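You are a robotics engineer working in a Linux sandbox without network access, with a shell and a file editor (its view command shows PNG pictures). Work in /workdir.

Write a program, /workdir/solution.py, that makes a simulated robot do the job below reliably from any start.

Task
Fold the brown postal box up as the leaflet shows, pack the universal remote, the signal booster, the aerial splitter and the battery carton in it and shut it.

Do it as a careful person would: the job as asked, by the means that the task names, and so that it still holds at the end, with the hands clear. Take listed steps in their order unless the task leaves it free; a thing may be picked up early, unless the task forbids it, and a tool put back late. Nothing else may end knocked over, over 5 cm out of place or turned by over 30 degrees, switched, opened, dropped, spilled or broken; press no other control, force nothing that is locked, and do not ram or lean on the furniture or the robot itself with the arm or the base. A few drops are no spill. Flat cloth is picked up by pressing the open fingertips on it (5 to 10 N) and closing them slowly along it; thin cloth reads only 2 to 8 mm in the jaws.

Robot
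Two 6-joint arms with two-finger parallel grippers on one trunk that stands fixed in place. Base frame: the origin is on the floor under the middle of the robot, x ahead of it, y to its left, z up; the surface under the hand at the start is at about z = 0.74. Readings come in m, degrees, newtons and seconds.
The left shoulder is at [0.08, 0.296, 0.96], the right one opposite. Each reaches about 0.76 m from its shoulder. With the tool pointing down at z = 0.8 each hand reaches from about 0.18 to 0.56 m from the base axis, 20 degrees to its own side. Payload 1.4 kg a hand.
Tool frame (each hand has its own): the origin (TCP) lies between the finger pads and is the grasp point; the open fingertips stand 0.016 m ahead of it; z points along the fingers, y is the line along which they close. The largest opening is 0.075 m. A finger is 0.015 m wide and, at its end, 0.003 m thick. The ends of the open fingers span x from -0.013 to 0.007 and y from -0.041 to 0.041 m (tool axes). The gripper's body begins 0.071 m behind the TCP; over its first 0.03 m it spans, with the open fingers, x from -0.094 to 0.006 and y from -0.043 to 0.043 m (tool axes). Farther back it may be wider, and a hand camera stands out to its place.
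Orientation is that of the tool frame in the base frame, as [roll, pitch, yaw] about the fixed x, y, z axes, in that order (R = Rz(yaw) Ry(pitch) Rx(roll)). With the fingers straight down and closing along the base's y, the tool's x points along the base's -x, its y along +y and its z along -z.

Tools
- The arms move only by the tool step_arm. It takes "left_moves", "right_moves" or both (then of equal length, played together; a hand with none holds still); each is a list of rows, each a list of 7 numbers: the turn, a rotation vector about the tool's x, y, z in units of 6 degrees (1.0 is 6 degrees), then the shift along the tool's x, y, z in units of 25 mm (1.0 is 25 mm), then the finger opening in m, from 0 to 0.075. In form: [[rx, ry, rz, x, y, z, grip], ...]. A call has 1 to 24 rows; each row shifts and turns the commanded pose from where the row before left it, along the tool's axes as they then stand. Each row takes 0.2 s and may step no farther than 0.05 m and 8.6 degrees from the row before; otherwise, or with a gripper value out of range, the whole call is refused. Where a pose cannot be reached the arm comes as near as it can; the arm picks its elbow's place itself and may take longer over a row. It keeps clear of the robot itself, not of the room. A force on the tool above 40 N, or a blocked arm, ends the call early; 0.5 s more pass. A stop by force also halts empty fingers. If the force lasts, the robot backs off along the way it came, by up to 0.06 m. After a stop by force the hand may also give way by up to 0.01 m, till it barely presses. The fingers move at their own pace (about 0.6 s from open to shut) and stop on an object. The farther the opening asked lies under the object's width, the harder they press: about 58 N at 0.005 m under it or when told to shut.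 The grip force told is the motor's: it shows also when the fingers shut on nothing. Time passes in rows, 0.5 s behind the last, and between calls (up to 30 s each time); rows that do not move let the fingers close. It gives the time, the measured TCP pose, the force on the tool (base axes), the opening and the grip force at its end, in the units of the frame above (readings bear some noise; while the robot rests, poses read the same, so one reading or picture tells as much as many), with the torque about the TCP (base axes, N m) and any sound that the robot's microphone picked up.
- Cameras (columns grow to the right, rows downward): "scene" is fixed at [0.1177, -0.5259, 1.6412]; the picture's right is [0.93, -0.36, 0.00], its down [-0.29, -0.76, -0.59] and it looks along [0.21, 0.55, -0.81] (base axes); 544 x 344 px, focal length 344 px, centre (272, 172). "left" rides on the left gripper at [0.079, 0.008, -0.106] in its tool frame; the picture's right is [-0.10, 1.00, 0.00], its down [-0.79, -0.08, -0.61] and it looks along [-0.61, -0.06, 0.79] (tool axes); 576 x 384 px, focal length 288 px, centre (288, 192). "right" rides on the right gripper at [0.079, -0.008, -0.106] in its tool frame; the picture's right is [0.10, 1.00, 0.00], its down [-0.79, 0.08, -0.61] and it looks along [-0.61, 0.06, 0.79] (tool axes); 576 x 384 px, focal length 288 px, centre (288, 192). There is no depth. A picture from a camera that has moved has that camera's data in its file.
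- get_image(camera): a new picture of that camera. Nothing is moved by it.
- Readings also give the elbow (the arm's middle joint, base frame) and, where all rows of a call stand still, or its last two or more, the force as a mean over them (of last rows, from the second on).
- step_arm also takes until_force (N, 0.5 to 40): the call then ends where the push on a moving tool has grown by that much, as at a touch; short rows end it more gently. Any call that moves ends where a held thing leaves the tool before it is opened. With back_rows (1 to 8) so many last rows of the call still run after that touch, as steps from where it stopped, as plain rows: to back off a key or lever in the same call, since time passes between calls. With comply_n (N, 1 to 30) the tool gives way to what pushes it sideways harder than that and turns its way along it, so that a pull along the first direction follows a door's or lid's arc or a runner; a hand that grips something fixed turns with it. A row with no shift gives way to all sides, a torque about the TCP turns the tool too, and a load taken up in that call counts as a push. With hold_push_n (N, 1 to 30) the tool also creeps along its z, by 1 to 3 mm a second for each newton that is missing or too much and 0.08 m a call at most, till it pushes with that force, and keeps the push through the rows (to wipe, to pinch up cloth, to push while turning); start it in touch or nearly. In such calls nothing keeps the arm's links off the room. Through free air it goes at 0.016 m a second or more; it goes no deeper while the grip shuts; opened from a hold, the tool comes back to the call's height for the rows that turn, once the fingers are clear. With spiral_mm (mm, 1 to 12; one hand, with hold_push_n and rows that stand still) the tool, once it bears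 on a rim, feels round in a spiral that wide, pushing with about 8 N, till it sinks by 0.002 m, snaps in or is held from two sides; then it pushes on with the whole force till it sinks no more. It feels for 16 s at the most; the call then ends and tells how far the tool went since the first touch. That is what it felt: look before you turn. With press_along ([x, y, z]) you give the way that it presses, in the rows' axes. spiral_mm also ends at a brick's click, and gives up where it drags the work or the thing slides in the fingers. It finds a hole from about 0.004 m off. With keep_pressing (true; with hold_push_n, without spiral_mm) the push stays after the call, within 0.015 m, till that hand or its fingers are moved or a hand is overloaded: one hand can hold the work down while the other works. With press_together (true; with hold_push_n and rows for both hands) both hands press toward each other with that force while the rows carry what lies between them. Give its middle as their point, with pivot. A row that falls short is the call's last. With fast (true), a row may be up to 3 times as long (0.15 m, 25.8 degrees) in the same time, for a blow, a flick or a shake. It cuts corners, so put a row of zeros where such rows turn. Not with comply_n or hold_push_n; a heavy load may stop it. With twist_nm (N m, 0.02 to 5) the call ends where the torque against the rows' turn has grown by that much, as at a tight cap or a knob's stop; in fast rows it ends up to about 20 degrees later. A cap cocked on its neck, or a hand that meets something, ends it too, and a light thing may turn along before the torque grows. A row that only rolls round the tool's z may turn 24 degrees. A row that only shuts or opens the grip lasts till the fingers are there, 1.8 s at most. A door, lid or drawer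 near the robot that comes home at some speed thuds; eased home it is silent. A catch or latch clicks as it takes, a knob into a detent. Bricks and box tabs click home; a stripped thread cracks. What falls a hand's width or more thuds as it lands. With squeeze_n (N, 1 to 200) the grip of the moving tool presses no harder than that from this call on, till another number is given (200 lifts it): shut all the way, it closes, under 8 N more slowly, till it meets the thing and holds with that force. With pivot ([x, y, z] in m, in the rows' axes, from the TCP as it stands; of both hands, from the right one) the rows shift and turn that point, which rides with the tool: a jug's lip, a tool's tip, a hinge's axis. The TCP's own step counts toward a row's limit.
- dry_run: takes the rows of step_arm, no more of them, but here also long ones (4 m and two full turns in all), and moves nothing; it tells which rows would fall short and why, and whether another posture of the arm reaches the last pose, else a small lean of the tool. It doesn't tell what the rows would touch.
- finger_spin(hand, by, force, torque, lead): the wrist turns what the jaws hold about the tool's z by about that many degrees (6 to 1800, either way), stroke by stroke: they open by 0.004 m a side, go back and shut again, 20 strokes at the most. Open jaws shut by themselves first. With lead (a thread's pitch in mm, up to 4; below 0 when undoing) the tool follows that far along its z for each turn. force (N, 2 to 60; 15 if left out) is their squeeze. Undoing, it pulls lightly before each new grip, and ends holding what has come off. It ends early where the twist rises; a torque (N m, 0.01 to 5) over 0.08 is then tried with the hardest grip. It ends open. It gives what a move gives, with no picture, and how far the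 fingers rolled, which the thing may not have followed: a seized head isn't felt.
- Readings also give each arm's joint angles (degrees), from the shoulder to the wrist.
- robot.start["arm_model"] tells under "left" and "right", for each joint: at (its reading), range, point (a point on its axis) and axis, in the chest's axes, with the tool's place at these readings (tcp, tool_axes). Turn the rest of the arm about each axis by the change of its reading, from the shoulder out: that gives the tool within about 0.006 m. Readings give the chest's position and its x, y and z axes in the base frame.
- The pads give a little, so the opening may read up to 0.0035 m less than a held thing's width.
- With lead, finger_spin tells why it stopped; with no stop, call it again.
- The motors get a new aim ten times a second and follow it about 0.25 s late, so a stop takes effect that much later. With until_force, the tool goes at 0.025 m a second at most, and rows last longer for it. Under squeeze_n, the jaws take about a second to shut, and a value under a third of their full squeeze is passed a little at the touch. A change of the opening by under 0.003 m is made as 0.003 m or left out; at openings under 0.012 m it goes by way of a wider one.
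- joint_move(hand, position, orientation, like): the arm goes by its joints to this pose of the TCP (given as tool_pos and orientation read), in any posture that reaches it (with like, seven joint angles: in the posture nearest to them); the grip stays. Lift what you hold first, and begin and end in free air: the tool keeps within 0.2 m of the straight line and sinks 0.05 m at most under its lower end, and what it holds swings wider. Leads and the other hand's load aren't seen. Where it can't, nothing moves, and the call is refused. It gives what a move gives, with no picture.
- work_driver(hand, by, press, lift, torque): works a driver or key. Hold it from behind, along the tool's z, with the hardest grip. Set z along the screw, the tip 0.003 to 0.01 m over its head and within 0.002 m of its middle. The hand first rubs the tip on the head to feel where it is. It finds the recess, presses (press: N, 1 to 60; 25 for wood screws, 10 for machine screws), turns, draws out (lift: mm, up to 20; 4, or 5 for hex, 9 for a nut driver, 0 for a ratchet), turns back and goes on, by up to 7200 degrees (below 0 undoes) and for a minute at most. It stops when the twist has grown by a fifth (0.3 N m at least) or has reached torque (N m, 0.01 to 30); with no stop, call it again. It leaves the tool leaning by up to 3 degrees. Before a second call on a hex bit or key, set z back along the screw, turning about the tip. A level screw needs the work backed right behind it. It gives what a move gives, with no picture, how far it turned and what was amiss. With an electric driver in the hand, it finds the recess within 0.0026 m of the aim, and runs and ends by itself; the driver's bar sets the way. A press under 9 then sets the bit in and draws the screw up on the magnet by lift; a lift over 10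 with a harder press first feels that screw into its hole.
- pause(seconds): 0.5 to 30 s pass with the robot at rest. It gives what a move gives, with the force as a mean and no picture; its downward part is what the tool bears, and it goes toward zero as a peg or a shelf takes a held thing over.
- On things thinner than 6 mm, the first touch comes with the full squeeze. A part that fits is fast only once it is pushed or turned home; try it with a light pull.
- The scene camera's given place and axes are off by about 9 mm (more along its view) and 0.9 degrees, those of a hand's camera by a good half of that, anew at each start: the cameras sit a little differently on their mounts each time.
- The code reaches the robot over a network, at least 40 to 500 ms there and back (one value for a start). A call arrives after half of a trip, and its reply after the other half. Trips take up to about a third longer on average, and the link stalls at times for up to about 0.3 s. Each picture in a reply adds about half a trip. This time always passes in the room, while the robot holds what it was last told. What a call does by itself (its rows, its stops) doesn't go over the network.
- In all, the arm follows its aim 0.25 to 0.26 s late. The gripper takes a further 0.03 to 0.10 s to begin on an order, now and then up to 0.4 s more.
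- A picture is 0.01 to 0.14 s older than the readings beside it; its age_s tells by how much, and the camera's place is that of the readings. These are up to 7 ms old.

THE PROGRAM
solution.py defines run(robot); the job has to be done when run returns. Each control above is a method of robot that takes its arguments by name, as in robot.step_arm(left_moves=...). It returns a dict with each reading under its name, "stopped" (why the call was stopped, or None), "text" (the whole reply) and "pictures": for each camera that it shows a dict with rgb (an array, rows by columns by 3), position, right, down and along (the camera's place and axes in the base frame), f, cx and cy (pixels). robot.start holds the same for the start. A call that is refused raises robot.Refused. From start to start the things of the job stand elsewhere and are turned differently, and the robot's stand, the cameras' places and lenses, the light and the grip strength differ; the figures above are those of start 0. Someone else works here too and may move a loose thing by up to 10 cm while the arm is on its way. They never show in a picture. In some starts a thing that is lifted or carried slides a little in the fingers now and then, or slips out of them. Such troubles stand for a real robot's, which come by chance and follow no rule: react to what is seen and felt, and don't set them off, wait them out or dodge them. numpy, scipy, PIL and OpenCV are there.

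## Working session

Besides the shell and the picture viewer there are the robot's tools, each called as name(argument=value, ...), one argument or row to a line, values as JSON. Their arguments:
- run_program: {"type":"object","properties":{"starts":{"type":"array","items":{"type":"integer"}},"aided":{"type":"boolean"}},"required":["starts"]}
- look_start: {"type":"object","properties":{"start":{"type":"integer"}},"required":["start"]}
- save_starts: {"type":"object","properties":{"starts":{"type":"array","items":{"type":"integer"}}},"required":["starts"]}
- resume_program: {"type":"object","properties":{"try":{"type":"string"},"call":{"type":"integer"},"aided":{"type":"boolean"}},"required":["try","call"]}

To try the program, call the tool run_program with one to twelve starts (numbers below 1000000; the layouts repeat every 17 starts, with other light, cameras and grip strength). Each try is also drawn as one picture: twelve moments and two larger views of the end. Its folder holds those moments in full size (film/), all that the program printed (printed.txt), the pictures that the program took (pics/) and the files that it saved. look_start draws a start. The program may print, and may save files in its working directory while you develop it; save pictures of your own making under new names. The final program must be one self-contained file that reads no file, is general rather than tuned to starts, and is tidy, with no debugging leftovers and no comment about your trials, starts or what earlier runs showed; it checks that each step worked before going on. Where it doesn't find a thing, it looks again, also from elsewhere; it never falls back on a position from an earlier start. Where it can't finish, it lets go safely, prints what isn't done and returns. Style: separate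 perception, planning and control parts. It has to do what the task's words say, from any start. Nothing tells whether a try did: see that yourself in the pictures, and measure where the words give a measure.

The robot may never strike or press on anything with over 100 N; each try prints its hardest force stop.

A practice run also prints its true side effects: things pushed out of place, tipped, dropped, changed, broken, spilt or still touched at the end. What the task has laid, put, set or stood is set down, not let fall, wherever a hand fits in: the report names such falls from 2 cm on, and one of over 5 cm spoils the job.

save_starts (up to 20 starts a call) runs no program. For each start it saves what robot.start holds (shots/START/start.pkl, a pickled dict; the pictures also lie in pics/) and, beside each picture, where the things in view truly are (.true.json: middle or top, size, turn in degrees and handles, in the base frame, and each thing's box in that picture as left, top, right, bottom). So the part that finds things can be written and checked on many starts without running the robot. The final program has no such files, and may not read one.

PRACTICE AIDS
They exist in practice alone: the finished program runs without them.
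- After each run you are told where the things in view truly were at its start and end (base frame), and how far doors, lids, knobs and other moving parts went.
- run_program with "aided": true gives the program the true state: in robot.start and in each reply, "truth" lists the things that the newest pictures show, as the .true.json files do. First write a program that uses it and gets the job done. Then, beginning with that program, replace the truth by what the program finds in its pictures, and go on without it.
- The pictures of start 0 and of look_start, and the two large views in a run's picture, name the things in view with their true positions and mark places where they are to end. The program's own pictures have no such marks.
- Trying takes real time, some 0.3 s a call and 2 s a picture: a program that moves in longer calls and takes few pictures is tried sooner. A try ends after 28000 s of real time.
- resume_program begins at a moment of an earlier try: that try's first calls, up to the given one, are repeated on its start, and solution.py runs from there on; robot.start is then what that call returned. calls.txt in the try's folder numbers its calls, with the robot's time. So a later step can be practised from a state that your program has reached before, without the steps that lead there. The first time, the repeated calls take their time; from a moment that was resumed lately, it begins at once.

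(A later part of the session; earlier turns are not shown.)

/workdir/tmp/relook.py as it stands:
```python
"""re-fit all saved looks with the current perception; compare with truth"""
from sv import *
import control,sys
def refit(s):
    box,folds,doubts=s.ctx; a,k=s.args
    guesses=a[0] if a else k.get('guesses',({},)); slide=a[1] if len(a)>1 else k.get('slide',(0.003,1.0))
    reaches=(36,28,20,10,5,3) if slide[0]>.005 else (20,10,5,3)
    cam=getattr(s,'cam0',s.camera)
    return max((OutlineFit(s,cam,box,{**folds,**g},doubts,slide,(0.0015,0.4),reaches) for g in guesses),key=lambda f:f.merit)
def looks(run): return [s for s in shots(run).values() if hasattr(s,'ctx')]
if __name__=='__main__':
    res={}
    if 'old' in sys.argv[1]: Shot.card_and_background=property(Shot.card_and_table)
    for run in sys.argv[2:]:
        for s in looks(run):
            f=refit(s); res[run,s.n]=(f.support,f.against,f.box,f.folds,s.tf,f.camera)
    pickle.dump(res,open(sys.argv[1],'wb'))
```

run_program(
  starts=[63,64,65,66,67,68,69,70,71,72],
  aided=true,
)

```text
start 63: the program ran to its end; ended at 801 s after 476 calls; force stops 0; side effects: none; picture: runs/082_start63/film.png
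truly, at the start (base frame, m): brown postal box middle [0.376, -0.057, 0.741], turned 168.0 degrees; universal remote middle [0.489, 0.348, 0.749], turned -30.0 degrees; brown postal box inside top [0.376, -0.059, 0.743], turned 168.0 degrees; signal booster middle [0.447, -0.497, 0.751], turned 140.0 degrees; aerial splitter middle [0.31, -0.442, 0.748], turned 18.0 degrees; battery carton middle [0.216, 0.128, 0.748], turned 5.0 degrees; brown postal box lid middle [0.334, -0.26, 0.741], turned to 0.0 degrees (shut 90.0, open 0.0); brown postal box back wall middle [0.354, -0.161, 0.741], turned to -0.0 degrees (shut 90.0, open 0.0); brown postal box right lid wing middle [0.22, -0.239, 0.741], turned to 0.0 degrees (shut 90.0, open 0.0); brown postal box lid flap middle [0.314, -0.354, 0.741], turned to 0.0 degrees (shut 90.0, open 0.0); brown postal box right back ear middle [0.231, -0.135, 0.741], turned to 0.0 degrees (shut 90.0, open 0.0); brown postal box left lid wing middle [0.447, -0.287, 0.741], turned to 0.0 degrees (shut 90.0, open 0.0); brown postal box left back ear middle [0.478, -0.186, 0.741], turned to 0.0 degrees (shut 90.0, open 0.0); brown postal box right side middle [0.253, -0.031, 0.741], turned to 0.0 degrees (shut 90.0, open 0.0); brown postal box left side middle [0.5, -0.083, 0.741], turned to 0.0 degrees (shut 90.0, open 0.0); brown postal box front wall middle [0.398, 0.047, 0.741], turned to -0.0 degrees (shut 90.0, open 0.0)
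truly, at the end (base frame, m): brown postal box middle [0.411, 0.055, 0.741], turned 180.0 degrees; universal remote middle [0.416, 0.086, 0.752], turned -90.0 degrees; brown postal box inside top [0.411, 0.053, 0.743], turned 180.0 degrees; battery carton middle [0.395, 0.026, 0.751], turned -1.0 degrees; brown postal box wall top middle [0.412, 0.133, 0.791], turned to 84.7 degrees (shut 90.0, open 0.0); brown postal box front wall middle [0.412, 0.137, 0.766], turned to 89.4 degrees (shut 90.0, open 0.0); brown postal box inner wall middle [0.412, 0.129, 0.767], turned to 94.4 degrees (shut 90.0, open 0.0); brown postal box lid flap middle [0.412, 0.125, 0.768], turned to 86.3 degrees (shut 90.0, open 0.0); brown postal box lid middle [0.411, 0.048, 0.789], turned to 93.4 degrees (shut 90.0, open 0.0); brown postal box back wall middle [0.411, -0.028, 0.766], turned to 87.5 degrees (shut 90.0, open 0.0); brown postal box left side middle [0.513, 0.054, 0.766], turned to 89.4 degrees (shut 90.0, open 0.0)
truly, parts that move: brown postal box lid turns from 90 (shut) to 0 (open) degrees: 0 at the start, -0.1 to 93.4 on the way, 93.4 at the end; brown postal box back wall turns from 90 (shut) to 0 (open) degrees: -0 at the start, -0.2 to 90.5 on the way, 87.5 at the end; brown postal box right lid wing turns from 90 (shut) to 0 (open) degrees: 0 at the start, 0 to 164.9 on the way, 89.8 at the end; brown postal box lid flap turns from 90 (shut) to 0 (open) degrees: 0 at the start, 0 to 123.6 on the way, 86.3 at the end; brown postal box right back ear turns from 90 (shut) to 0 (open) degrees: 0 at the start, -70.1 to 162 on the way, 89.4 at the end; brown postal box left lid wing turns from 90 (shut) to 0 (open) degrees: 0 at the start, -0.1 to 172 on the way, 95.4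 at the end; brown postal box left back ear turns from 90 (shut) to 0 (open) degrees: 0 at the start, -41.5 to 164.4 on the way, 89.4 at the end; brown postal box right side turns from 90 (shut) to 0 (open) degrees: 0 at the start, 0 to 158.4 on the way, 89.4 at the end
OK 16 [] flap=86 lid=93 wing+=90 wing-=95 back=88 bear+=89 bear-=89 inner=94 fear+=90 rim=85 side+=89 front=89 side-=89 fear-=90

start 64: the program ran to its end; ended at 762 s after 454 calls; force stops 0; side effects: none; picture: runs/082_start64/film.png
truly, at the start (base frame, m): brown postal box middle [0.487, 0.007, 0.741], turned -171.0 degrees; universal remote middle [0.593, 0.29, 0.749], turned 134.0 degrees; brown postal box inside top [0.487, 0.005, 0.743], turned -171.0 degrees; signal booster middle [0.435, -0.37, 0.751], turned -108.0 degrees; aerial splitter middle [0.392, -0.464, 0.748], turned 79.0 degrees; battery carton middle [0.455, 0.29, 0.748], turned -10.0 degrees; brown postal box right lid wing middle [0.404, -0.219, 0.741], turned to 0.0 degrees (shut 90.0, open 0.0); brown postal box right back ear middle [0.378, -0.117, 0.741], turned to 0.0 degrees (shut 90.0, open 0.0); brown postal box right front ear middle [0.346, 0.094, 0.741], turned to -0.0 degrees (shut 90.0, open 0.0); brown postal box right side middle [0.362, -0.012, 0.741], turned to 0.0 degrees (shut 90.0, open 0.0); brown postal box lid middle [0.518, -0.198, 0.741], turned to 0.0 degrees (shut 90.0, open 0.0); brown postal box back wall middle [0.503, -0.098, 0.741], turned to -0.0 degrees (shut 90.0, open 0.0); brown postal box wall top middle [0.467, 0.139, 0.741], turned to -0.0 degrees (shut 90.0, open 0.0); brown postal box front wall middle [0.471, 0.112, 0.741], turned to -0.0 degrees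 (shut 90.0, open 0.0); brown postal box inner wall middle [0.463, 0.166, 0.741], turned to -0.0 degrees (shut 90.0, open 0.0); brown postal box lid flap middle [0.532, -0.294, 0.741], turned to 0.0 degrees (shut 90.0, open 0.0)
truly, at the end (base frame, m): brown postal box middle [0.408, 0.052, 0.741], turned 180.0 degrees; universal remote middle [0.413, 0.082, 0.752], turned 89.0 degrees; brown postal box inside top [0.408, 0.051, 0.743], turned 180.0 degrees; brown postal box wall top middle [0.409, 0.131, 0.79], turned to 91.6 degrees (shut 90.0, open 0.0); brown postal box front wall middle [0.409, 0.134, 0.766], turned to 89.4 degrees (shut 90.0, open 0.0); brown postal box inner wall middle [0.409, 0.127, 0.766], turned to 87.6 degrees (shut 90.0, open 0.0); brown postal box lid flap middle [0.409, 0.123, 0.772], turned to 87.5 degrees (shut 90.0, open 0.0); brown postal box lid middle [0.408, 0.045, 0.791], turned to 92.0 degrees (shut 90.0, open 0.0); brown postal box back wall middle [0.408, -0.03, 0.766], turned to 87.4 degrees (shut 90.0, open 0.0); brown postal box left side middle [0.51, 0.052, 0.766], turned to 89.5 degrees (shut 90.0, open 0.0)
truly, parts that move: brown postal box right lid wing turns from 90 (shut) to 0 (open) degrees: 0 at the start, 0 to 168.8 on the way, 90.1 at the end; brown postal box right back ear turns from 90 (shut) to 0 (open) degrees: 0 at the start, -68.9 to 160.5 on the way, 89.4 at the end; brown postal box right front ear turns from 90 (shut) to 0 (open) degrees: -0 at the start, -68.9 to 154.6 on the way, 89.6 at the end; brown postal box right side turns from 90 (shut) to 0 (open) degrees: 0 at the start, -1 to 158 on the way, 89.9 at the end; brown postal box lid turns from 90 (shut) to 0 (open) degrees: 0 at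 the start, 0 to 92 on the way, 92 at the end; brown postal box back wall turns from 90 (shut) to 0 (open) degrees: -0 at the start, -0 to 90.5 on the way, 87.4 at the end; brown postal box wall top turns from 90 (shut) to 0 (open) degrees: -0 at the start, -0 to 97.8 on the way, 91.6 at the end; brown postal box front wall turns from 90 (shut) to 0 (open) degrees: -0 at the start, -0.1 to 90.6 on the way, 89.4 at the end
OK 16 [] wing+=90 bear+=89 inner=88 fear+=90 flap=88 rim=92 lid=92 front=89 back=87 side+=90 side-=90 fear-=90 wing-=96 bear-=89

start 65: the program ran to its end; ended at 780 s after 462 calls; force stops 0; side effects: none; picture: runs/082_start65/film.png
truly, at the start (base frame, m): brown postal box middle [0.422, -0.027, 0.741], turned 158.0 degrees; universal remote middle [0.444, 0.287, 0.749], turned -119.0 degrees; brown postal box inside top [0.421, -0.028, 0.743], turned 158.0 degrees; signal booster middle [0.436, -0.39, 0.751], turned 3.0 degrees; aerial splitter middle [0.388, -0.526, 0.748], turned 155.0 degrees; battery carton middle [0.574, 0.4, 0.748], turned -130.0 degrees; brown postal box right front ear middle [0.346, 0.12, 0.741], turned to -0.0 degrees (shut 90.0, open 0.0); brown postal box right side middle [0.305, 0.021, 0.741], turned to 0.0 degrees (shut 90.0, open 0.0); brown postal box right lid wing middle [0.235, -0.178, 0.741], turned to 0.0 degrees (shut 90.0, open 0.0); brown postal box front wall middle [0.462, 0.072, 0.741], turned to -0.0 degrees (shut 90.0, open 0.0); brown postal box wall top middle [0.473, 0.097, 0.741], turned to -0.0 degrees (shut 90.0, open 0.0); brown postal box lid middle [0.343, -0.219, 0.741], turned to -0.0 degrees (shut 90.0, open 0.0); brown postal box right back ear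 middle [0.265, -0.077, 0.741], turned to 0.0 degrees (shut 90.0, open 0.0); brown postal box inner wall middle [0.483, 0.123, 0.741], turned to -0.0 degrees (shut 90.0, open 0.0); brown postal box back wall middle [0.382, -0.125, 0.741], turned to -0.0 degrees (shut 90.0, open 0.0); brown postal box lid flap middle [0.307, -0.308, 0.741], turned to 0.0 degrees (shut 90.0, open 0.0)
truly, at the end (base frame, m): brown postal box middle [0.398, 0.047, 0.741], turned 178.0 degrees; universal remote middle [0.403, 0.077, 0.752], turned -93.0 degrees; brown postal box inside top [0.398, 0.046, 0.743], turned 178.0 degrees; aerial splitter middle [0.337, 0.018, 0.751], turned -92.0 degrees; battery carton middle [0.378, 0.02, 0.751], turned 178.0 degrees; brown postal box wall top middle [0.401, 0.126, 0.791], turned to 89.8 degrees (shut 90.0, open 0.0); brown postal box front wall middle [0.401, 0.129, 0.766], turned to 89.4 degrees (shut 90.0, open 0.0); brown postal box inner wall middle [0.401, 0.122, 0.766], turned to 89.4 degrees (shut 90.0, open 0.0); brown postal box lid flap middle [0.4, 0.118, 0.766], turned to 86.3 degrees (shut 90.0, open 0.0); brown postal box lid middle [0.398, 0.041, 0.789], turned to 93.5 degrees (shut 90.0, open 0.0); brown postal box back wall middle [0.395, -0.035, 0.766], turned to 88.0 degrees (shut 90.0, open 0.0); brown postal box left side middle [0.5, 0.044, 0.766], turned to 89.4 degrees (shut 90.0, open 0.0)
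truly, parts that move: brown postal box right front ear turns from 90 (shut) to 0 (open) degrees: -0 at the start, -70.5 to 154.4 on the way, 89.6 at the end; brown postal box right side turns from 90 (shut) to 0 (open) degrees: 0 at the start, 0 to 158.5 on the way, 89.9 at the end; brown postal box right lid wing turns from 90 (shut) to 0 (open) degrees: 0 at the start, 0 to 166 on the way, 90.1 at the end; brown postal box front wall turns from 90 (shut) to 0 (open) degrees: -0 at the start, -0.1 to 90.7 on the way, 89.4 at the end; brown postal box wall top turns from 90 (shut) to 0 (open) degrees: -0 at the start, -0 to 97.2 on the way, 89.8 at the end; brown postal box lid turns from 90 (shut) to 0 (open) degrees: -0 at the start, -0.1 to 93.5 on the way, 93.5 at the end; brown postal box right back ear turns from 90 (shut) to 0 (open) degrees: 0 at the start, -70.4 to 164 on the way, 89.5 at the end; brown postal box inner wall turns from 90 (shut) to 0 (open) degrees: -0 at the start, -0 to 109.1 on the way, 89.4 at the end
OK 16 [] flap=86 lid=94 wing+=90 wing-=96 fear+=90 back=88 bear+=90 bear-=89 inner=89 rim=90 side+=90 front=89 side-=89 fear-=90

start 66: the program ran to its end; ended at 913 s after 479 calls; force stops 1, the hardest at 40 N; side effects: none; picture: runs/082_start66/film.png
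truly, at the start (base frame, m): brown postal box middle [0.413, 0.112, 0.741], turned 155.0 degrees; universal remote middle [0.285, 0.492, 0.749], turned -180.0 degrees; brown postal box inside top [0.412, 0.111, 0.743], turned 155.0 degrees; signal booster middle [0.303, -0.401, 0.751], turned 35.0 degrees; aerial splitter middle [0.413, -0.323, 0.748], turned -12.0 degrees; battery carton middle [0.234, 0.237, 0.748], turned 162.0 degrees; brown postal box right front ear middle [0.344, 0.263, 0.741], turned to -0.0 degrees (shut 90.0, open 0.0); brown postal box right side middle [0.299, 0.165, 0.741], turned to 0.0 degrees (shut 90.0, open 0.0); brown postal box front wall middle [0.458, 0.209, 0.741], turned to -0.0 degrees (shut 90.0, open 0.0); brown postal box wall top middle [0.469, 0.234, 0.741], turned to -0.0 degrees (shut 90.0, open 0.0); brown postal box inner wall middle [0.481, 0.259, 0.741], turned to -0.0 degrees (shut 90.0, open 0.0); brown postal box right back ear middle [0.255, 0.069, 0.741], turned to 0.0 degrees (shut 90.0, open 0.0); brown postal box back wall middle [0.369, 0.016, 0.741], turned to -0.0 degrees (shut 90.0, open 0.0); brown postal box left front ear middle [0.573, 0.157, 0.741], turned to -0.0 degrees (shut 90.0, open 0.0); brown postal box left side middle [0.528, 0.06, 0.741], turned to 0.0 degrees (shut 90.0, open 0.0); brown postal box right lid wing middle [0.22, -0.03, 0.741], turned to 0.0 degrees (shut 90.0, open 0.0)
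truly, at the end (base frame, m): brown postal box middle [0.406, 0.026, 0.741], turned 177.0 degrees; universal remote middle [0.41, 0.056, 0.752], turned 87.0 degrees; brown postal box inside top [0.406, 0.025, 0.743], turned 177.0 degrees; brown postal box wall top middle [0.41, 0.105, 0.79], turned to 90.9 degrees (shut 90.0, open 0.0); brown postal box front wall middle [0.411, 0.108, 0.766], turned to 89.4 degrees (shut 90.0, open 0.0); brown postal box lid flap middle [0.41, 0.097, 0.765], turned to 86.1 degrees (shut 90.0, open 0.0); brown postal box right side middle [0.305, 0.032, 0.766], turned to 90.1 degrees (shut 90.0, open 0.0); brown postal box back wall middle [0.401, -0.056, 0.766], turned to 88.2 degrees (shut 90.0, open 0.0); brown postal box lid middle [0.406, 0.02, 0.788], turned to 93.7 degrees (shut 90.0, open 0.0); brown postal box left side middle [0.507, 0.021, 0.766], turned to 89.5 degrees (shut 90.0, open 0.0)
truly, parts that move: brown postal box right front ear turns from 90 (shut) to 0 (open) degrees: -0 at the start, -69.7 to 156.7 on the way, 89.6 at the end; brown postal box right side turns from 90 (shut) to 0 (open) degrees: 0 at the start, 0 to 158.2 on the way, 90.1 at the end; brown postal box front wall turns from 90 (shut) to 0 (open) degrees: -0 at the start, -0.1 to 90.7 on the way, 89.4 at the end; brown postal box wall top turns from 90 (shut) to 0 (open) degrees: -0 at the start, -0 to 98 on the way, 90.9 at the end; brown postal box inner wall turns from 90 (shut) to 0 (open) degrees: -0 at the start, -0 to 109.7 on the way, 88.2 at the end; brown postal box right back ear turns from 90 (shut) to 0 (open) degrees: 0 at the start, -69.6 to 163.5 on the way, 90 at the end; brown postal box back wall turns from 90 (shut)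 to 0 (open) degrees: -0 at the start, -0.1 to 90.5 on the way, 88.2 at the end; brown postal box left front ear turns from 90 (shut) to 0 (open) degrees: -0 at the start, -47 to 167.1 on the way, 89.6 at the end
OK 16 ['[104] raising the far side: stopped in row 12 (left hand): the force on the tool passed its limi'] fear+=90 side+=90 flap=86 rim=91 front=89 inner=88 wing-=96 lid=94 bear+=90 wing+=90 back=88 fear-=90 bear-=90 side-=90

start 67: the program ran to its end; ended at 1055 s after 520 calls; force stops 0; side effects: none; picture: runs/082_start67/film.png
truly, at the start (base frame, m): brown postal box middle [0.477, 0.02, 0.741], turned -155.0 degrees; universal remote middle [0.419, 0.284, 0.749], turned -83.0 degrees; brown postal box inside top [0.478, 0.018, 0.743], turned -155.0 degrees; signal booster middle [0.662, -0.392, 0.751], turned 103.0 degrees; aerial splitter middle [0.515, -0.357, 0.748], turned -169.0 degrees; battery carton middle [0.57, 0.285, 0.748], turned -81.0 degrees; brown postal box inner wall middle [0.408, 0.166, 0.741], turned to -0.0 degrees (shut 90.0, open 0.0); brown postal box right lid wing middle [0.462, -0.22, 0.741], turned to 0.0 degrees (shut 90.0, open 0.0); brown postal box wall top middle [0.42, 0.141, 0.741], turned to -0.0 degrees (shut 90.0, open 0.0); brown postal box right back ear middle [0.408, -0.13, 0.741], turned to 0.0 degrees (shut 90.0, open 0.0); brown postal box front wall middle [0.431, 0.116, 0.741], turned to -0.0 degrees (shut 90.0, open 0.0)
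truly, at the end (base frame, m): brown postal box middle [0.41, 0.047, 0.741], turned -177.0 degrees; universal remote middle [0.407, 0.078, 0.752], turned -87.0 degrees; brown postal box wall top middle [0.405, 0.126, 0.79], turned to 90.6 degrees (shut 90.0, open 0.0); brown postal box front wall middle [0.405, 0.129, 0.766], turned to 89.4 degrees (shut 90.0, open 0.0); brown postal box inner wall middle [0.406, 0.122, 0.766], turned to 88.6 degrees (shut 90.0, open 0.0); brown postal box lid flap middle [0.406, 0.118, 0.768], turned to 87.2 degrees (shut 90.0, open 0.0); brown postal box right side middle [0.309, 0.041, 0.766], turned to 89.9 degrees (shut 90.0, open 0.0); brown postal box right lid wing middle [0.314, 0.038, 0.77], turned to 90.4 degrees (shut 90.0, open 0.0); brown postal box back wall middle [0.415, -0.035, 0.766], turned to 88.3 degrees (shut 90.0, open 0.0); brown postal box lid middle [0.41, 0.041, 0.789], turned to 92.6 degrees (shut 90.0, open 0.0); brown postal box left side middle [0.512, 0.053, 0.766], turned to 89.3 degrees (shut 90.0, open 0.0)
truly, parts that move: brown postal box inner wall turns from 90 (shut) to 0 (open) degrees: -0 at the start, -0 to 109.5 on the way, 88.6 at the end; brown postal box right lid wing turns from 90 (shut) to 0 (open) degrees: 0 at the start, 0 to 164 on the way, 90.4 at the end; brown postal box wall top turns from 90 (shut) to 0 (open) degrees: -0 at the start, -0.1 to 98 on the way, 90.6 at the end; brown postal box right back ear turns from 90 (shut) to 0 (open) degrees: 0 at the start, -69.5 to 164.2 on the way, 90.2 at the end; brown postal box front wall turns from 90 (shut) to 0 (open) degrees: -0 at the start, -0.1 to 90.5 on the way, 89.4 at the end; brown postal box right front ear turns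 from 90 (shut) to 0 (open) degrees: -0 at the start, -69.5 to 157.2 on the way, 89.6 at the end; brown postal box right side turns from 90 (shut) to 0 (open) degrees: 0 at the start, 0 to 158.2 on the way, 89.9 at the end; brown postal box left front ear turns from 90 (shut) to 0 (open) degrees: -0 at the start, -49.1 to 167.6 on the way, 89.6 at the end
OK 16 [] wing+=90 inner=89 bear+=90 rim=91 front=89 fear+=90 side+=90 fear-=90 lid=93 flap=87 back=88 side-=89 bear-=90 wing-=88

start 68: the program ran to its end; ended at 891 s after 518 calls; force stops 2, the hardest at 41 N; side effects: none; picture: runs/082_start68/film.png
truly, at the start (base frame, m): brown postal box middle [0.321, 0.082, 0.741], turned -177.0 degrees; universal remote middle [0.435, 0.46, 0.749], turned -163.0 degrees; brown postal box inside top [0.321, 0.081, 0.743], turned -177.0 degrees; signal booster middle [0.614, -0.173, 0.751], turned -76.0 degrees; aerial splitter middle [0.363, -0.322, 0.748], turned 140.0 degrees; battery carton middle [0.243, 0.437, 0.748], turned -157.0 degrees; brown postal box back wall middle [0.327, -0.024, 0.741], turned to -0.0 degrees (shut 90.0, open 0.0); brown postal box right back ear middle [0.201, -0.03, 0.741], turned to 0.0 degrees (shut 90.0, open 0.0); brown postal box lid middle [0.332, -0.125, 0.741], turned to 0.0 degrees (shut 90.0, open 0.0); brown postal box right lid wing middle [0.217, -0.134, 0.741], turned to 0.0 degrees (shut 90.0, open 0.0); brown postal box inner wall middle [0.312, 0.244, 0.741], turned to -0.0 degrees (shut 90.0, open 0.0); brown postal box wall top middle [0.314, 0.216, 0.741], turned to -0.0 degrees (shut 90.0, open 0.0); brown postal box right side middle [0.195, 0.075, 0.741], turned to 0.0 degrees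 (shut 90.0, open 0.0); brown postal box front wall middle [0.315, 0.188, 0.741], turned to -0.0 degrees (shut 90.0, open 0.0); brown postal box left back ear middle [0.452, -0.017, 0.741], turned to 0.0 degrees (shut 90.0, open 0.0); brown postal box right front ear middle [0.189, 0.183, 0.741], turned to -0.0 degrees (shut 90.0, open 0.0)
truly, at the end (base frame, m): brown postal box middle [0.395, 0.035, 0.741], turned -179.0 degrees; universal remote middle [0.398, 0.068, 0.752], turned 91.0 degrees; brown postal box inside top [0.395, 0.033, 0.743], turned -179.0 degrees; battery carton middle [0.377, 0.006, 0.751], turned -179.0 degrees; brown postal box wall top middle [0.394, 0.113, 0.791], turned to 90.6 degrees (shut 90.0, open 0.0); brown postal box front wall middle [0.394, 0.117, 0.766], turned to 89.4 degrees (shut 90.0, open 0.0); brown postal box inner wall middle [0.394, 0.11, 0.766], turned to 88.6 degrees (shut 90.0, open 0.0); brown postal box lid flap middle [0.394, 0.105, 0.768], turned to 86.4 degrees (shut 90.0, open 0.0); brown postal box right side middle [0.293, 0.034, 0.766], turned to 89.7 degrees (shut 90.0, open 0.0); brown postal box right lid wing middle [0.298, 0.029, 0.77], turned to 90.1 degrees (shut 90.0, open 0.0); brown postal box back wall middle [0.396, -0.048, 0.766], turned to 87.5 degrees (shut 90.0, open 0.0); brown postal box lid middle [0.395, 0.028, 0.789], turned to 93.3 degrees (shut 90.0, open 0.0); brown postal box left side middle [0.497, 0.036, 0.766], turned to 89.4 degrees (shut 90.0, open 0.0)
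truly, parts that move: brown postal box back wall turns from 90 (shut) to 0 (open) degrees: -0 at the start, -0.1 to 90.5 on the way, 87.5 at the end; brown postal box right back ear turns from 90 (shut) to 0 (open) degrees: 0 at the start, -67.6 to 159.8 on the way, 89.4 at the end; brown postal box lid turns from 90 (shut) to 0 (open) degrees: 0 at the start, -0.1 to 93.3 on the way, 93.3 at the end; brown postal box right lid wing turns from 90 (shut) to 0 (open) degrees: 0 at the start, 0 to 164.8 on the way, 90.1 at the end; brown postal box inner wall turns from 90 (shut) to 0 (open) degrees: -0 at the start, -0 to 109.6 on the way, 88.6 at the end; brown postal box wall top turns from 90 (shut) to 0 (open) degrees: -0 at the start, -0 to 96.7 on the way, 90.6 at the end; brown postal box right side turns from 90 (shut) to 0 (open) degrees: 0 at the start, 0 to 157.6 on the way, 89.7 at the end; brown postal box front wall turns from 90 (shut) to 0 (open) degrees: -0 at the start, -0.1 to 90.6 on the way, 89.4 at the end
OK 16 ["[262] folding the lid's near wing: stopped in row 11 (right hand): the force on the tool passed ", "[296] folding the lid's near wing: stopped in row 12 (right hand): the force on the tool passed "] inner=89 rim=91 flap=86 front=89 fear+=90 fear-=90 lid=93 wing+=90 wing-=96 side+=90 back=88 side-=89 bear+=89 bear-=89

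start 69: the program ran to its end; ended at 995 s after 489 calls; force stops 0; side effects: none; picture: runs/082_start69/film.png
truly, at the start (base frame, m): brown postal box middle [0.376, 0.072, 0.741], turned 159.0 degrees; universal remote middle [0.28, 0.308, 0.749], turned 118.0 degrees; brown postal box inside top [0.375, 0.07, 0.743], turned 159.0 degrees; signal booster middle [0.454, -0.416, 0.751], turned 97.0 degrees; aerial splitter middle [0.278, -0.353, 0.748], turned 133.0 degrees; battery carton middle [0.478, 0.362, 0.748], turned -97.0 degrees; brown postal box lid middle [0.301, -0.121, 0.741], turned to 0.0 degrees (shut 90.0, open 0.0); brown postal box lid flap middle [0.266, -0.211, 0.741], turned to 0.0 degrees (shut 90.0, open 0.0); brown postal box left lid wing middle [0.408, -0.166, 0.741], turned to 0.0 degrees (shut 90.0, open 0.0); brown postal box back wall middle [0.337, -0.027, 0.741], turned to -0.0 degrees (shut 90.0, open 0.0); brown postal box right lid wing middle [0.192, -0.082, 0.741], turned to 0.0 degrees (shut 90.0, open 0.0); brown postal box left back ear middle [0.455, -0.072, 0.741], turned to 0.0 degrees (shut 90.0, open 0.0); brown postal box right back ear middle [0.22, 0.019, 0.741], turned to 0.0 degrees (shut 90.0, open 0.0); brown postal box left side middle [0.493, 0.026, 0.741], turned to 0.0 degrees (shut 90.0, open 0.0); brown postal box right side middle [0.258, 0.118, 0.741], turned to 0.0 degrees (shut 90.0, open 0.0); brown postal box right front ear middle [0.297, 0.218, 0.741], turned to -0.0 degrees (shut 90.0, open 0.0)
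truly, at the end (base frame, m): brown postal box middle [0.398, 0.05, 0.741], turned 180.0 degrees; universal remote middle [0.404, 0.08, 0.752], turned 90.0 degrees; brown postal box inside top [0.398, 0.048, 0.743], turned 180.0 degrees; brown postal box wall top middle [0.398, 0.128, 0.791], turned to 90.4 degrees (shut 90.0, open 0.0); brown postal box front wall middle [0.398, 0.132, 0.766], turned to 89.4 degrees (shut 90.0, open 0.0); brown postal box inner wall middle [0.398, 0.125, 0.766], turned to 88.8 degrees (shut 90.0, open 0.0); brown postal box lid flap middle [0.398, 0.121, 0.768], turned to 87.9 degrees (shut 90.0, open 0.0); brown postal box right side middle [0.297, 0.05, 0.766], turned to 90.1 degrees (shut 90.0, open 0.0); brown postal box back wall middle [0.398, -0.032, 0.766], turned to 88.7 degrees (shut 90.0, open 0.0); brown postal box lid middle [0.398, 0.044, 0.789], turned to 92.0 degrees (shut 90.0, open 0.0); brown postal box left side middle [0.5, 0.049, 0.766], turned to 89.3 degrees (shut 90.0, open 0.0)
truly, parts that move: brown postal box lid turns from 90 (shut) to 0 (open) degrees: 0 at the start, -0.1 to 92 on the way, 92 at the end; brown postal box lid flap turns from 90 (shut) to 0 (open) degrees: 0 at the start, 0 to 124.7 on the way, 87.9 at the end; brown postal box left lid wing turns from 90 (shut) to 0 (open) degrees: 0 at the start, 0 to 172 on the way, 97.1 at the end; brown postal box back wall turns from 90 (shut) to 0 (open) degrees: -0 at the start, -0.1 to 90.5 on the way, 88.7 at the end; brown postal box right lid wing turns from 90 (shut) to 0 (open) degrees: 0 at the start, 0 to 165.9 on the way, 90.2 at the end; brown postal box left back ear turns from 90 (shut) to 0 (open) degrees: 0 at the start, -40.9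 to 168.3 on the way, 89.5 at the end; brown postal box right back ear turns from 90 (shut) to 0 (open) degrees: 0 at the start, -66.8 to 162.5 on the way, 89.5 at the end; brown postal box left side turns from 90 (shut) to 0 (open) degrees: 0 at the start, 0 to 150.8 on the way, 89.3 at the end
OK 16 ['[401] packing the signal booster: the signal booster slipped out of the fingers'] flap=88 fear+=90 inner=89 rim=90 wing-=97 lid=92 front=89 side+=90 wing+=90 bear-=90 back=89 bear+=90 side-=89 fear-=90

start 70: the program ran to its end; ended at 680 s after 389 calls; force stops 0; side effects: none; picture: runs/082_start70/film.png
truly, at the start (base frame, m): brown postal box middle [0.494, -0.02, 0.741], turned 163.0 degrees; universal remote middle [0.619, 0.35, 0.749], turned 53.0 degrees; brown postal box inside top [0.493, -0.021, 0.743], turned 163.0 degrees; signal booster middle [0.547, -0.428, 0.751], turned -12.0 degrees; aerial splitter middle [0.775, -0.311, 0.748], turned -102.0 degrees; battery carton middle [0.389, 0.297, 0.748], turned 36.0 degrees; brown postal box right lid wing middle [0.323, -0.188, 0.741], turned to 0.0 degrees (shut 90.0, open 0.0); brown postal box right front ear middle [0.403, 0.119, 0.741], turned to -0.0 degrees (shut 90.0, open 0.0); brown postal box right back ear middle [0.343, -0.085, 0.741], turned to 0.0 degrees (shut 90.0, open 0.0); brown postal box lid middle [0.435, -0.218, 0.741], turned to 0.0 degrees (shut 90.0, open 0.0); brown postal box back wall middle [0.463, -0.122, 0.741], turned to -0.0 degrees (shut 90.0, open 0.0); brown postal box right side middle [0.373, 0.016, 0.741], turned to 0.0 degrees (shut 90.0, open 0.0); brown postal box lid flap middle [0.407, -0.311, 0.741], turned to 0.0 degrees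 (shut 90.0, open 0.0); brown postal box wall top middle [0.532, 0.109, 0.741], turned to -0.0 degrees (shut 90.0, open 0.0); brown postal box inner wall middle [0.54, 0.135, 0.741], turned to -0.0 degrees (shut 90.0, open 0.0); brown postal box front wall middle [0.524, 0.082, 0.741], turned to -0.0 degrees (shut 90.0, open 0.0)
truly, at the end (base frame, m): brown postal box middle [0.415, 0.017, 0.742], turned 180.0 degrees; universal remote middle [0.619, 0.35, 0.749], turned 53.0 degrees; brown postal box inside top [0.415, 0.015, 0.743], turned 180.0 degrees; signal booster middle [0.547, -0.428, 0.751], turned -12.0 degrees; aerial splitter middle [0.775, -0.311, 0.748], turned -102.0 degrees; battery carton middle [0.389, 0.297, 0.748], turned 36.0 degrees; brown postal box lid flap middle [0.414, -0.287, 0.742], turned to 0.1 degrees (shut 90.0, open 0.0); brown postal box right lid wing middle [0.319, -0.193, 0.76], turned to 93.7 degrees (shut 90.0, open 0.0); brown postal box lid middle [0.415, -0.19, 0.741], turned to 0.0 degrees (shut 90.0, open 0.0); brown postal box left lid wing middle [0.515, -0.194, 0.76], turned to 78.0 degrees (shut 90.0, open 0.0); brown postal box wall top middle [0.415, 0.095, 0.791], turned to 90.5 degrees (shut 90.0, open 0.0); brown postal box front wall middle [0.415, 0.099, 0.766], turned to 89.4 degrees (shut 90.0, open 0.0); brown postal box right back ear middle [0.34, -0.063, 0.766], turned to 85.7 degrees (shut 90.0, open 0.0); brown postal box inner wall middle [0.415, 0.091, 0.766], turned to 88.7 degrees (shut 90.0, open 0.0); brown postal box back wall middle [0.415, -0.089, 0.742], turned to -0.0 degrees (shut 90.0, open 0.0); brown postal box right side middle [0.313, 0.017, 0.766], turned to 89.2 degrees (shut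 90.0, open 0.0)
truly, parts that move: brown postal box right lid wing turns from 90 (shut) to 0 (open) degrees: 0 at the start, 0 to 166.8 on the way, 93.7 at the end; brown postal box right front ear turns from 90 (shut) to 0 (open) degrees: -0 at the start, -69.6 to 156.8 on the way, 89.6 at the end; brown postal box right back ear turns from 90 (shut) to 0 (open) degrees: 0 at the start, -69.6 to 160 on the way, 85.7 at the end; brown postal box lid turns from 90 (shut) to 0 (open) degrees: 0 at the start, 0 to 0.1 on the way, 0 at the end; brown postal box back wall turns from 90 (shut) to 0 (open) degrees: -0 at the start, -0.1 to -0 on the way, -0 at the end; brown postal box right side turns from 90 (shut) to 0 (open) degrees: 0 at the start, 0 to 158.2 on the way, 89.2 at the end; brown postal box lid flap turns from 90 (shut) to 0 (open) degrees: 0 at the start, 0 to 0.1 on the way, 0.1 at the end; brown postal box wall top turns from 90 (shut) to 0 (open) degrees: -0 at the start, -0 to 97.1 on the way, 90.5 at the end
FAILED 10 ["[309] folding the lid's far wing: the wing- does not stay up", "[333] folding the lid's far wing: the box is not where, or not as, it was last seen", "[357] folding the lid's far wing: the box is not where, or not as, it was last seen", "[381] folding the lid's far wing: the box is not where, or not as, it was last seen"]

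start 71: the program ran to its end; ended at 817 s after 426 calls; force stops 0; side effects: none; picture: runs/082_start71/film.png
truly, at the start (base frame, m): brown postal box middle [0.416, -0.015, 0.741], turned 144.0 degrees; universal remote middle [0.456, 0.324, 0.749], turned 77.0 degrees; brown postal box inside top [0.415, -0.016, 0.743], turned 144.0 degrees; signal booster middle [0.535, -0.367, 0.751], turned -104.0 degrees; aerial splitter middle [0.405, -0.43, 0.748], turned 140.0 degrees; battery carton middle [0.327, 0.412, 0.748], turned -145.0 degrees; brown postal box right side middle [0.313, 0.059, 0.741], turned to 0.0 degrees (shut 90.0, open 0.0); brown postal box right front ear middle [0.377, 0.146, 0.741], turned to -0.0 degrees (shut 90.0, open 0.0); brown postal box back wall middle [0.353, -0.101, 0.741], turned to -0.0 degrees (shut 90.0, open 0.0); brown postal box lid middle [0.294, -0.182, 0.741], turned to -0.0 degrees (shut 90.0, open 0.0); brown postal box left lid wing middle [0.385, -0.253, 0.741], turned to 0.0 degrees (shut 90.0, open 0.0); brown postal box left back ear middle [0.455, -0.174, 0.741], turned to 0.0 degrees (shut 90.0, open 0.0); brown postal box right back ear middle [0.251, -0.026, 0.741], turned to 0.0 degrees (shut 90.0, open 0.0); brown postal box lid flap middle [0.237, -0.26, 0.741], turned to 0.0 degrees (shut 90.0, open 0.0); brown postal box front wall middle [0.478, 0.071, 0.741], turned to -0.0 degrees (shut 90.0, open 0.0); brown postal box right lid wing middle [0.198, -0.117, 0.741], turned to 0.0 degrees (shut 90.0, open 0.0)
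truly, at the end (base frame, m): brown postal box middle [0.41, 0.021, 0.741], turned 180.0 degrees; universal remote middle [0.413, 0.049, 0.752], turned 90.0 degrees; brown postal box wall top middle [0.41, 0.1, 0.791], turned to 90.5 degrees (shut 90.0, open 0.0); brown postal box front wall middle [0.41, 0.103, 0.766], turned to 89.4 degrees (shut 90.0, open 0.0); brown postal box lid flap middle [0.41, 0.091, 0.775], turned to 88.3 degrees (shut 90.0, open 0.0); brown postal box back wall middle [0.409, -0.061, 0.766], turned to 87.3 degrees (shut 90.0, open 0.0); brown postal box right side middle [0.308, 0.022, 0.766], turned to 89.8 degrees (shut 90.0, open 0.0); brown postal box lid middle [0.41, 0.014, 0.793], turned to 91.1 degrees (shut 90.0, open 0.0); brown postal box left side middle [0.512, 0.021, 0.766], turned to 89.2 degrees (shut 90.0, open 0.0)
truly, parts that move: brown postal box right side turns from 90 (shut) to 0 (open) degrees: 0 at the start, 0 to 157.1 on the way, 89.8 at the end; brown postal box right front ear turns from 90 (shut) to 0 (open) degrees: -0 at the start, -66 to 159.5 on the way, 89.6 at the end; brown postal box back wall turns from 90 (shut) to 0 (open) degrees: -0 at the start, -0.1 to 90.5 on the way, 87.3 at the end; brown postal box lid turns from 90 (shut) to 0 (open) degrees: -0 at the start, -0.1 to 91.1 on the way, 91.1 at the end; brown postal box left lid wing turns from 90 (shut) to 0 (open) degrees: 0 at the start, 0 to 172 on the way, 96.4 at the end; brown postal box left back ear turns from 90 (shut) to 0 (open) degrees: 0 at the start, -40.3 to 168 on the way, 90 at the end; brown postal box right back ear turns from 90 (shut) to 0 (open) degrees: 0 at the start, -65.9 to 160.2 on the way, 89.4 at the end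; brown postal box lid flap turns from 90 (shut) to 0 (open) degrees: 0 at the start, 0 to 123.5 on the way, 88.3 at the end
OK 16 [] flap=88 wing-=96 lid=91 fear+=90 bear-=90 back=87 wing+=91 side+=90 bear+=89 inner=89 rim=90 front=89 side-=89 fear-=90

start 72: the program ran to its end; ended at 812 s after 450 calls; force stops 0; side effects: none; picture: runs/082_start72/film.png
truly, at the start (base frame, m): brown postal box middle [0.48, 0.056, 0.741], turned 172.0 degrees; universal remote middle [0.419, 0.32, 0.749], turned 147.0 degrees; brown postal box inside top [0.48, 0.054, 0.743], turned 172.0 degrees; signal booster middle [0.597, -0.412, 0.751], turned 109.0 degrees; aerial splitter middle [0.45, -0.407, 0.748], turned 167.0 degrees; battery carton middle [0.384, 0.442, 0.748], turned -27.0 degrees; brown postal box right lid wing middle [0.336, -0.136, 0.741], turned to 0.0 degrees (shut 90.0, open 0.0); brown postal box right back ear middle [0.34, -0.031, 0.741], turned to 0.0 degrees (shut 90.0, open 0.0); brown postal box lid middle [0.451, -0.149, 0.741], turned to 0.0 degrees (shut 90.0, open 0.0); brown postal box back wall middle [0.465, -0.049, 0.741], turned to -0.0 degrees (shut 90.0, open 0.0); brown postal box lid flap middle [0.437, -0.245, 0.741], turned to 0.0 degrees (shut 90.0, open 0.0); brown postal box right side middle [0.355, 0.073, 0.741], turned to 0.0 degrees (shut 90.0, open 0.0); brown postal box left lid wing middle [0.565, -0.169, 0.741], turned to 0.0 degrees (shut 90.0, open 0.0); brown postal box left back ear middle [0.59, -0.067, 0.741], turned to 0.0 degrees (shut 90.0, open 0.0); brown postal box right front ear middle [0.37, 0.18, 0.741], turned to -0.0 degrees (shut 90.0, open 0.0); brown postal box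 left side middle [0.605, 0.038, 0.741], turned to 0.0 degrees (shut 90.0, open 0.0)
truly, at the end (base frame, m): brown postal box middle [0.421, 0.015, 0.741], turned -179.0 degrees; universal remote middle [0.416, 0.043, 0.752], turned 91.0 degrees; brown postal box wall top middle [0.42, 0.093, 0.791], turned to 88.8 degrees (shut 90.0, open 0.0); brown postal box front wall middle [0.42, 0.097, 0.766], turned to 89.4 degrees (shut 90.0, open 0.0); brown postal box right back ear middle [0.347, -0.064, 0.766], turned to 89.5 degrees (shut 90.0, open 0.0); brown postal box inner wall middle [0.42, 0.089, 0.767], turned to 90.4 degrees (shut 90.0, open 0.0); brown postal box lid flap middle [0.42, 0.086, 0.764], turned to 87.0 degrees (shut 90.0, open 0.0); brown postal box back wall middle [0.421, -0.067, 0.766], turned to 89.4 degrees (shut 90.0, open 0.0); brown postal box right side middle [0.319, 0.014, 0.766], turned to 89.5 degrees (shut 90.0, open 0.0); brown postal box lid middle [0.421, 0.009, 0.787], turned to 93.1 degrees (shut 90.0, open 0.0); brown postal box left side middle [0.522, 0.016, 0.766], turned to 89.5 degrees (shut 90.0, open 0.0)
truly, parts that move: brown postal box right lid wing turns from 90 (shut) to 0 (open) degrees: 0 at the start, 0 to 168.7 on the way, 91 at the end; brown postal box right back ear turns from 90 (shut) to 0 (open) degrees: 0 at the start, -70 to 161.2 on the way, 89.5 at the end; brown postal box lid turns from 90 (shut) to 0 (open) degrees: 0 at the start, 0 to 93.1 on the way, 93.1 at the end; brown postal box back wall turns from 90 (shut) to 0 (open) degrees: -0 at the start, -0.1 to 90.5 on the way, 89.4 at the end; brown postal box lid flap turns from 90 (shut) to 0 (open) degrees: 0 at the start, 0 to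 124.4 on the way, 87 at the end; brown postal box right side turns from 90 (shut) to 0 (open) degrees: 0 at the start, 0 to 158.3 on the way, 89.5 at the end; brown postal box left lid wing turns from 90 (shut) to 0 (open) degrees: 0 at the start, 0 to 172 on the way, 96.7 at the end; brown postal box left back ear turns from 90 (shut) to 0 (open) degrees: 0 at the start, -40.2 to 166.3 on the way, 89.5 at the end
OK 16 [] flap=87 fear+=90 wing+=91 lid=93 inner=90 rim=89 side+=90 front=89 bear+=90 wing-=97 back=89 side-=90 fear-=90 bear-=90
```

```bash
cd /workdir && grep -a -n "==\|TROUBLE" runs/082_start70/log.txt | cut -c1-260 | tail -9; W=200 tmp/lg 082_start70 275 335
```

```text
164:== [176] t296 6 folding an ear in: box(407,8,-90) fear+=85 bear+=86 side+=76 side-=82 bear-=87 fear-=88
179:== [190] t319 7 squaring the sides: box(407,6,-90) fear+=85 bear+=86 side+=89 side-=86 bear-=87 fear-=88
237:== [247] t420 8 folding and locking the front wall: box(411,11,-90) fear+=90 bear+=86 inner=89 side+=89 rim=90 front=89 side-=89 bear-=87 fear-=90
262:== [271] t463 9 folding the lid's near wing: box(408,11,-90) wing+=94 fear+=90 bear+=86 inner=89 side+=89 rim=90 front=89 side-=89 bear-=87 fear-=90
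301:TROUBLE folding the lid's far wing: the wing- does not stay up [('fold_wing', 424)]
326:TROUBLE folding the lid's far wing: the box is not where, or not as, it was last seen [('fold_wing', 424), ('fold_lid_panel', 416), ('bend', 149), ('look', 51)]
351:TROUBLE folding the lid's far wing: the box is not where, or not as, it was last seen [('fold_wing', 424), ('fold_lid_panel', 416), ('bend', 149), ('look', 51)]
376:TROUBLE folding the lid's far wing: the box is not where, or not as, it was last seen [('fold_wing', 424), ('fold_lid_panel', 416), ('bend', 149), ('look', 51)]
385:== [389] t680 10 folding the lid's far wing: box(409,13,-91) wing+=94 fear+=90 bear+=86 wing-=78 inner=89 side+=89 rim=90 front=89 side-=89 bear-=87 fear-=90
 [275] LOOK r sup 73 ag 0 shift [0.1 0.5 1.3] dbox [0.2 1] be [-1.2 -1] -0.8 | true bear+=86 bear-=87 side+=89 rim=90 side-=89 inner=89 | off {}
 [276] t469 start/lift_edge 3 r p[526.8 -211.1 25.7] F[-1 0 2] o74.9 
 [277] LOOK r sup 70 ag 0 shift [-0.1 0.4 1.4] dbox [0.1 0.3] be [-1.1 -0.7] -0.7 | true bear+=86 bear-=87 side+=89 rim=90 side-=89 inner=89 | off {}
 [278] t472 start/lift_edge 11 r p[526.1 -210.8 11.5] F[-7 -0 31] o74.1 
 [279] t476 start/lift_edge 12 r p[512.3 -208.4 28.8] F[1 -2 22] o53.0 G4 
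 [280] t478 start/lift_edge 10 r p[485.7 -208.9 53.4] F[4 1 -3] o74.9 
 [281] LOOK r sup 64 ag 0 shift [1.6 -0.7 0.8] dbox [1.5 -1] be [-0.6 -0.7] -0.3 | true wing-=17 bear+=86 bear-=87 side+=89 rim=90 wing+=94 side-=89 | off {}
 [282] t481 fold_lid_panel/ready 5 r p[536.1 -223.2 51.5] F[-5 -1 1] o74.9 
 [283] t482 fold_lid_panel/__enter__ 3 l p[398.3 -126.7 98.9] F[-5 3 2] o0.0 
 [284] t483 __enter__/press 3 l p[399.3 -127.2 37.5] F[0 1 2] o0.0 
 [285] t486 __enter__/press 11 l p[396.8 -124.5 20.3] F[-0 -0 21] o0.0 
 [286] t487 fold_lid_panel/bend 4 r p[527.7 -223 38] F[1 -0 1] o74.9 
 [287] LOOK r sup 75 ag 0 shift [0.3 0.3 0.9] dbox [1.4 -0.7] be [0.8 -1.4] -0.3 | true wing-=17 bear+=86 wing+=94 bear-=87 side+=89 side-=89 inner=89 | off {}
 [288] t489 fold_lid_panel/bend 3 r p[525.8 -222.8 23.1] F[-2 -1 2] o74.9 
 [289] t494 fold_lid_panel/bend 24 r p[444.9 -223.9 28.5] F[4 0 9] o74.9 
 [290] t496 fold_lid_panel/bend 4 r p[444.9 -223.9 28.5] F[4 -0 9] o74.9 
 [291] t498 fold_lid_panel/bend 7 r p[499.2 -221.9 50.4] F[-4 0 2] o74.9 
 [292] t500 fold_lid_panel/measure 7 r p[466.7 -226.2 112.4] F[4 1 0] o74.9 
 [293] LOOK r sup 80 ag 0 shift [-0.3 0.3 0.5] dbox [-0.3 -0.3] be [0.5 -1.7] -0.2 | true bear+=86 wing+=94 bear-=87 wing-=98 side+=89 side-=89 inner=89 | off {'wing-': 59}
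 [294] t502 fold_lid_panel/bend 6 r p[513.1 -223.2 59.9] F[-2 0 1] o74.9 
 [295] LOOK r sup 57 ag 29 shift [0.3 0.4 1] dbox [1.1 0.6] be [1.6 -1] -0.4 | true wing-=98 bear+=86 wing+=94 bear-=87 side+=89 side-=89 inner=89 | off {'wing-': 60}
 [296] t504 fold_lid_panel/bend 3 r p[505.5 -225.1 41.4] F[2 1 -0] o74.9 
 [297] t509 fold_lid_panel/bend 24 r p[420.3 -228.3 26.3] F[-3 -1 7] o74.9 
 [298] t511 fold_lid_panel/bend 7 r p[420.3 -228.3 26.3] F[-2 -0 7] o74.9 
 [299] t514 fold_lid_panel/bend 9 r p[490.6 -221.9 50.2] F[-6 -0 0] o74.9 
 [300] t516 fold_lid_panel/measure 7 r p[465 -225.7 113.1] F[4 1 0] o74.9 
 [301] LOOK r sup 69 ag 0 shift [-0.7 -0 0.4] dbox [-0.6 -0.2] be [0.9 -1.2] -0.2 | true bear+=86 wing+=94 bear-=87 wing-=78 side+=89 side-=89 inner=89 | off {}
 [302] t518 fold_lid_panel/bend 3 r p[511.8 -225.2 81.7] F[-5 -1 1] o74.9 
 [303] t523 fold_lid_panel/bend 24 r p[420.5 -226.8 25.4] F[0 -0 14] o74.5 
 [304] t526 fold_lid_panel/bend 15 r p[420.5 -226.8 25.4] F[1 0 14] o74.5 
 [305] t529 fold_lid_panel/bend 9 r p[492.3 -221.6 51.4] F[-6 0 0] o74.9 
 [306] t531 fold_lid_panel/measure 7 r p[467.2 -225.1 113.9] F[5 1 0] o74.9 
 [307] LOOK r sup 76 ag 0 shift [-0.5 0.2 0.6] dbox [-0.4 -0.2] be [0.5 -1.4] -0.2 | true bear+=86 wing+=94 bear-=87 wing-=78 side+=89 side-=89 inner=89 | off {}
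 [308] t534 __exit__/ease 7 l p[400 -128.5 31.2] F[1 -0 -2] o0.0 
 [309] t535 fold_lid_panel/__exit__ 4 l p[402.6 -109.4 120.5] F[5 -3 -1] o0.0 
TROUBLE folding the lid's far wing: the wing- does not stay up [('fold_wing', 424)]
 [310] t536 free_hands/withdraw 3 l p[400.9 -108.1 120.3] F[5 -4 -1] o0.0 r p[467.6 -225.1 114.1] F[3 0 -0] o74.9 
 [311] t538 free_hands/withdraw 7 r p[469.3 -224.8 170.5] F[0 1 -3] o74.9 
 [312] t540 free_hands/withdraw 6 l p[403.5 -78.4 168.9] F[3 -2 -0] o0.0 
 [313] t541 free_hands/rise 1 l p[404.9 -79.7 171.4] F[-6 3 0] o0.0 r p[466.1 -225.4 169] F[4 1 -0] o74.9 
 [314] t542 stand_by/rise 1 l p[405.1 -80.5 172] F[-2 0 -1] o0.0 
 [315] t545 stand_by/reach 12 l p[298.7 347.9 201.2] F[3 1 -0] o0.0 
 [316] t546 stand_by/rise 1 r p[465.1 -225.3 168.1] F[4 0 0] o74.9 
 [317] t549 stand_by/reach 12 r p[303.8 -347.4 199.7] F[2 -0 1] o74.9 
 [318] t551 look_closely/look_over 10 r p[310 -75.1 220.5] F[-4 -3 -0] o74.9 
 [319] LOOK r sup 319 ag 0 shift [0.2 0.3 0.3] dbox [-2.9 -0.8] be [-2.3 -2.2] -0.8 | true bear+=86 side+=89 wing+=94 bear-=87 fear+=90 rim=90 inner=89 front=89 | off {}
 [320] t554 stand_by/rise 1 r p[308.5 -75.7 219.3] F[3 1 1] o74.9 
 [321] t556 stand_by/reach 7 r p[302.7 -345.1 199.8] F[3 -1 1] o74.9 
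 [322] t559 look_closely/look_over 12 l p[313.4 30.4 224.8] F[-4 2 -1] o74.9 
 [323] LOOK l sup 271 ag 0 shift [0.2 0.5 0.6] dbox [-1.6 -0.2] be [-3.9 -2.4] -0.7 | true side+=89 fear+=90 rim=90 bear+=86 inner=89 front=89 wing+=94 fear-=90 | off {}
 [324] t561 stand_by/rise 1 l p[312.4 29.7 224.4] F[2 -1 1] o74.9 
 [325] t563 stand_by/reach 9 l p[291.6 348.7 202.9] F[3 1 1] o74.9 
 [326] t566 fold_wing/fold_lid_panel 11 l p[401.1 -32.6 149.7] F[-5 3 0] o0.0 
 [327] t569 fold_lid_panel/start 12 r p[526.9 -222.9 107.8] F[-6 -0 0] o74.9 
 [328] t570 fold_lid_panel/ready 2 r p[521.5 -223.3 64.9] F[0 -0 2] o74.9 
 [329] t571 fold_lid_panel/__enter__ 3 l p[399.2 -123.5 99.3] F[-5 3 0] o0.0 
 [330] t572 __enter__/press 3 l p[399.3 -125.1 36.8] F[-1 1 3] o0.0 
 [331] t575 __enter__/press 11 l p[397.5 -122.9 20.1] F[0 0 20] o0.0 
 [332] t577 fold_lid_panel/bend 4 r p[524.3 -222.4 48.8] F[-0 1 1] o74.9 
 [333] LOOK r sup 51 ag 33 shift [0 0 0] dbox [0 0] be [-3.9 -2.4] -0.7 | true wing-=78 bear+=86 bear-=87 wing+=94 side+=89 side-=89 inner=89 | off {'wing-': 35}
TROUBLE folding the lid's far wing: the box is not where, or not as, it was last seen [('fold_wing', 424), ('fold_lid_panel', 416), ('bend', 149), ('look', 51)]
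 [334] t578 free_hands/withdraw 3 l p[397.5 -123 20.2] F[1 1 21] o0.0 r p[524.3 -222.4 48.6] F[-0 -0 2] o74.9 
 [335] t580 free_hands/withdraw 7 r p[534.5 -236.2 106.4] F[-6 -0 0] o74.9 
```

```bash
cd /workdir/tmp && cat ov.py && python ov.py 2 1.3 082_start70:293,295,301,333
```

```text
from relook import *
def overlay(s,f=None):
    f=f or refit(s); im=cv2.resize(s.rgb,None,fx=2,fy=2)
    panel,flat,u,n=silhouette(s,inv(f.box)@f.camera,f.folds); off,found=find_steps(s,u,n,3)
    card,behind=s.card_and_background
    inner,outer=(np.moveaxis(u+k*n,-1,0)[::-1] for k in(-2.5,5))
    a1=ndimage.map_coordinates(behind,inner,order=0); a2=ndimage.map_coordinates(card,outer,order=0)
    for p,ok,x,y in zip(u,found,a1,a2):
        cv2.circle(im,tuple(np.round(p*2+.5).astype(int)),3,(255,0,0) if x else (255,0,255) if y else (0,255,0) if ok else (255,255,0),-1)
    cv2.putText(im,f'{s.n} s{f.support} a{f.against}',(5,36),0,1.2,(255,255,0),2)
    return im
if __name__=='__main__':
    ims=[]
    for a in sys.argv[3:]:
        run,ns=a.split(':'); S=shots(run); ims+=[overlay(S[int(n)]) for n in ns.split(',')]
    tile(ims,int(sys.argv[1]),'/workdir/tmp/v.png',float(sys.argv[2])/2)
```

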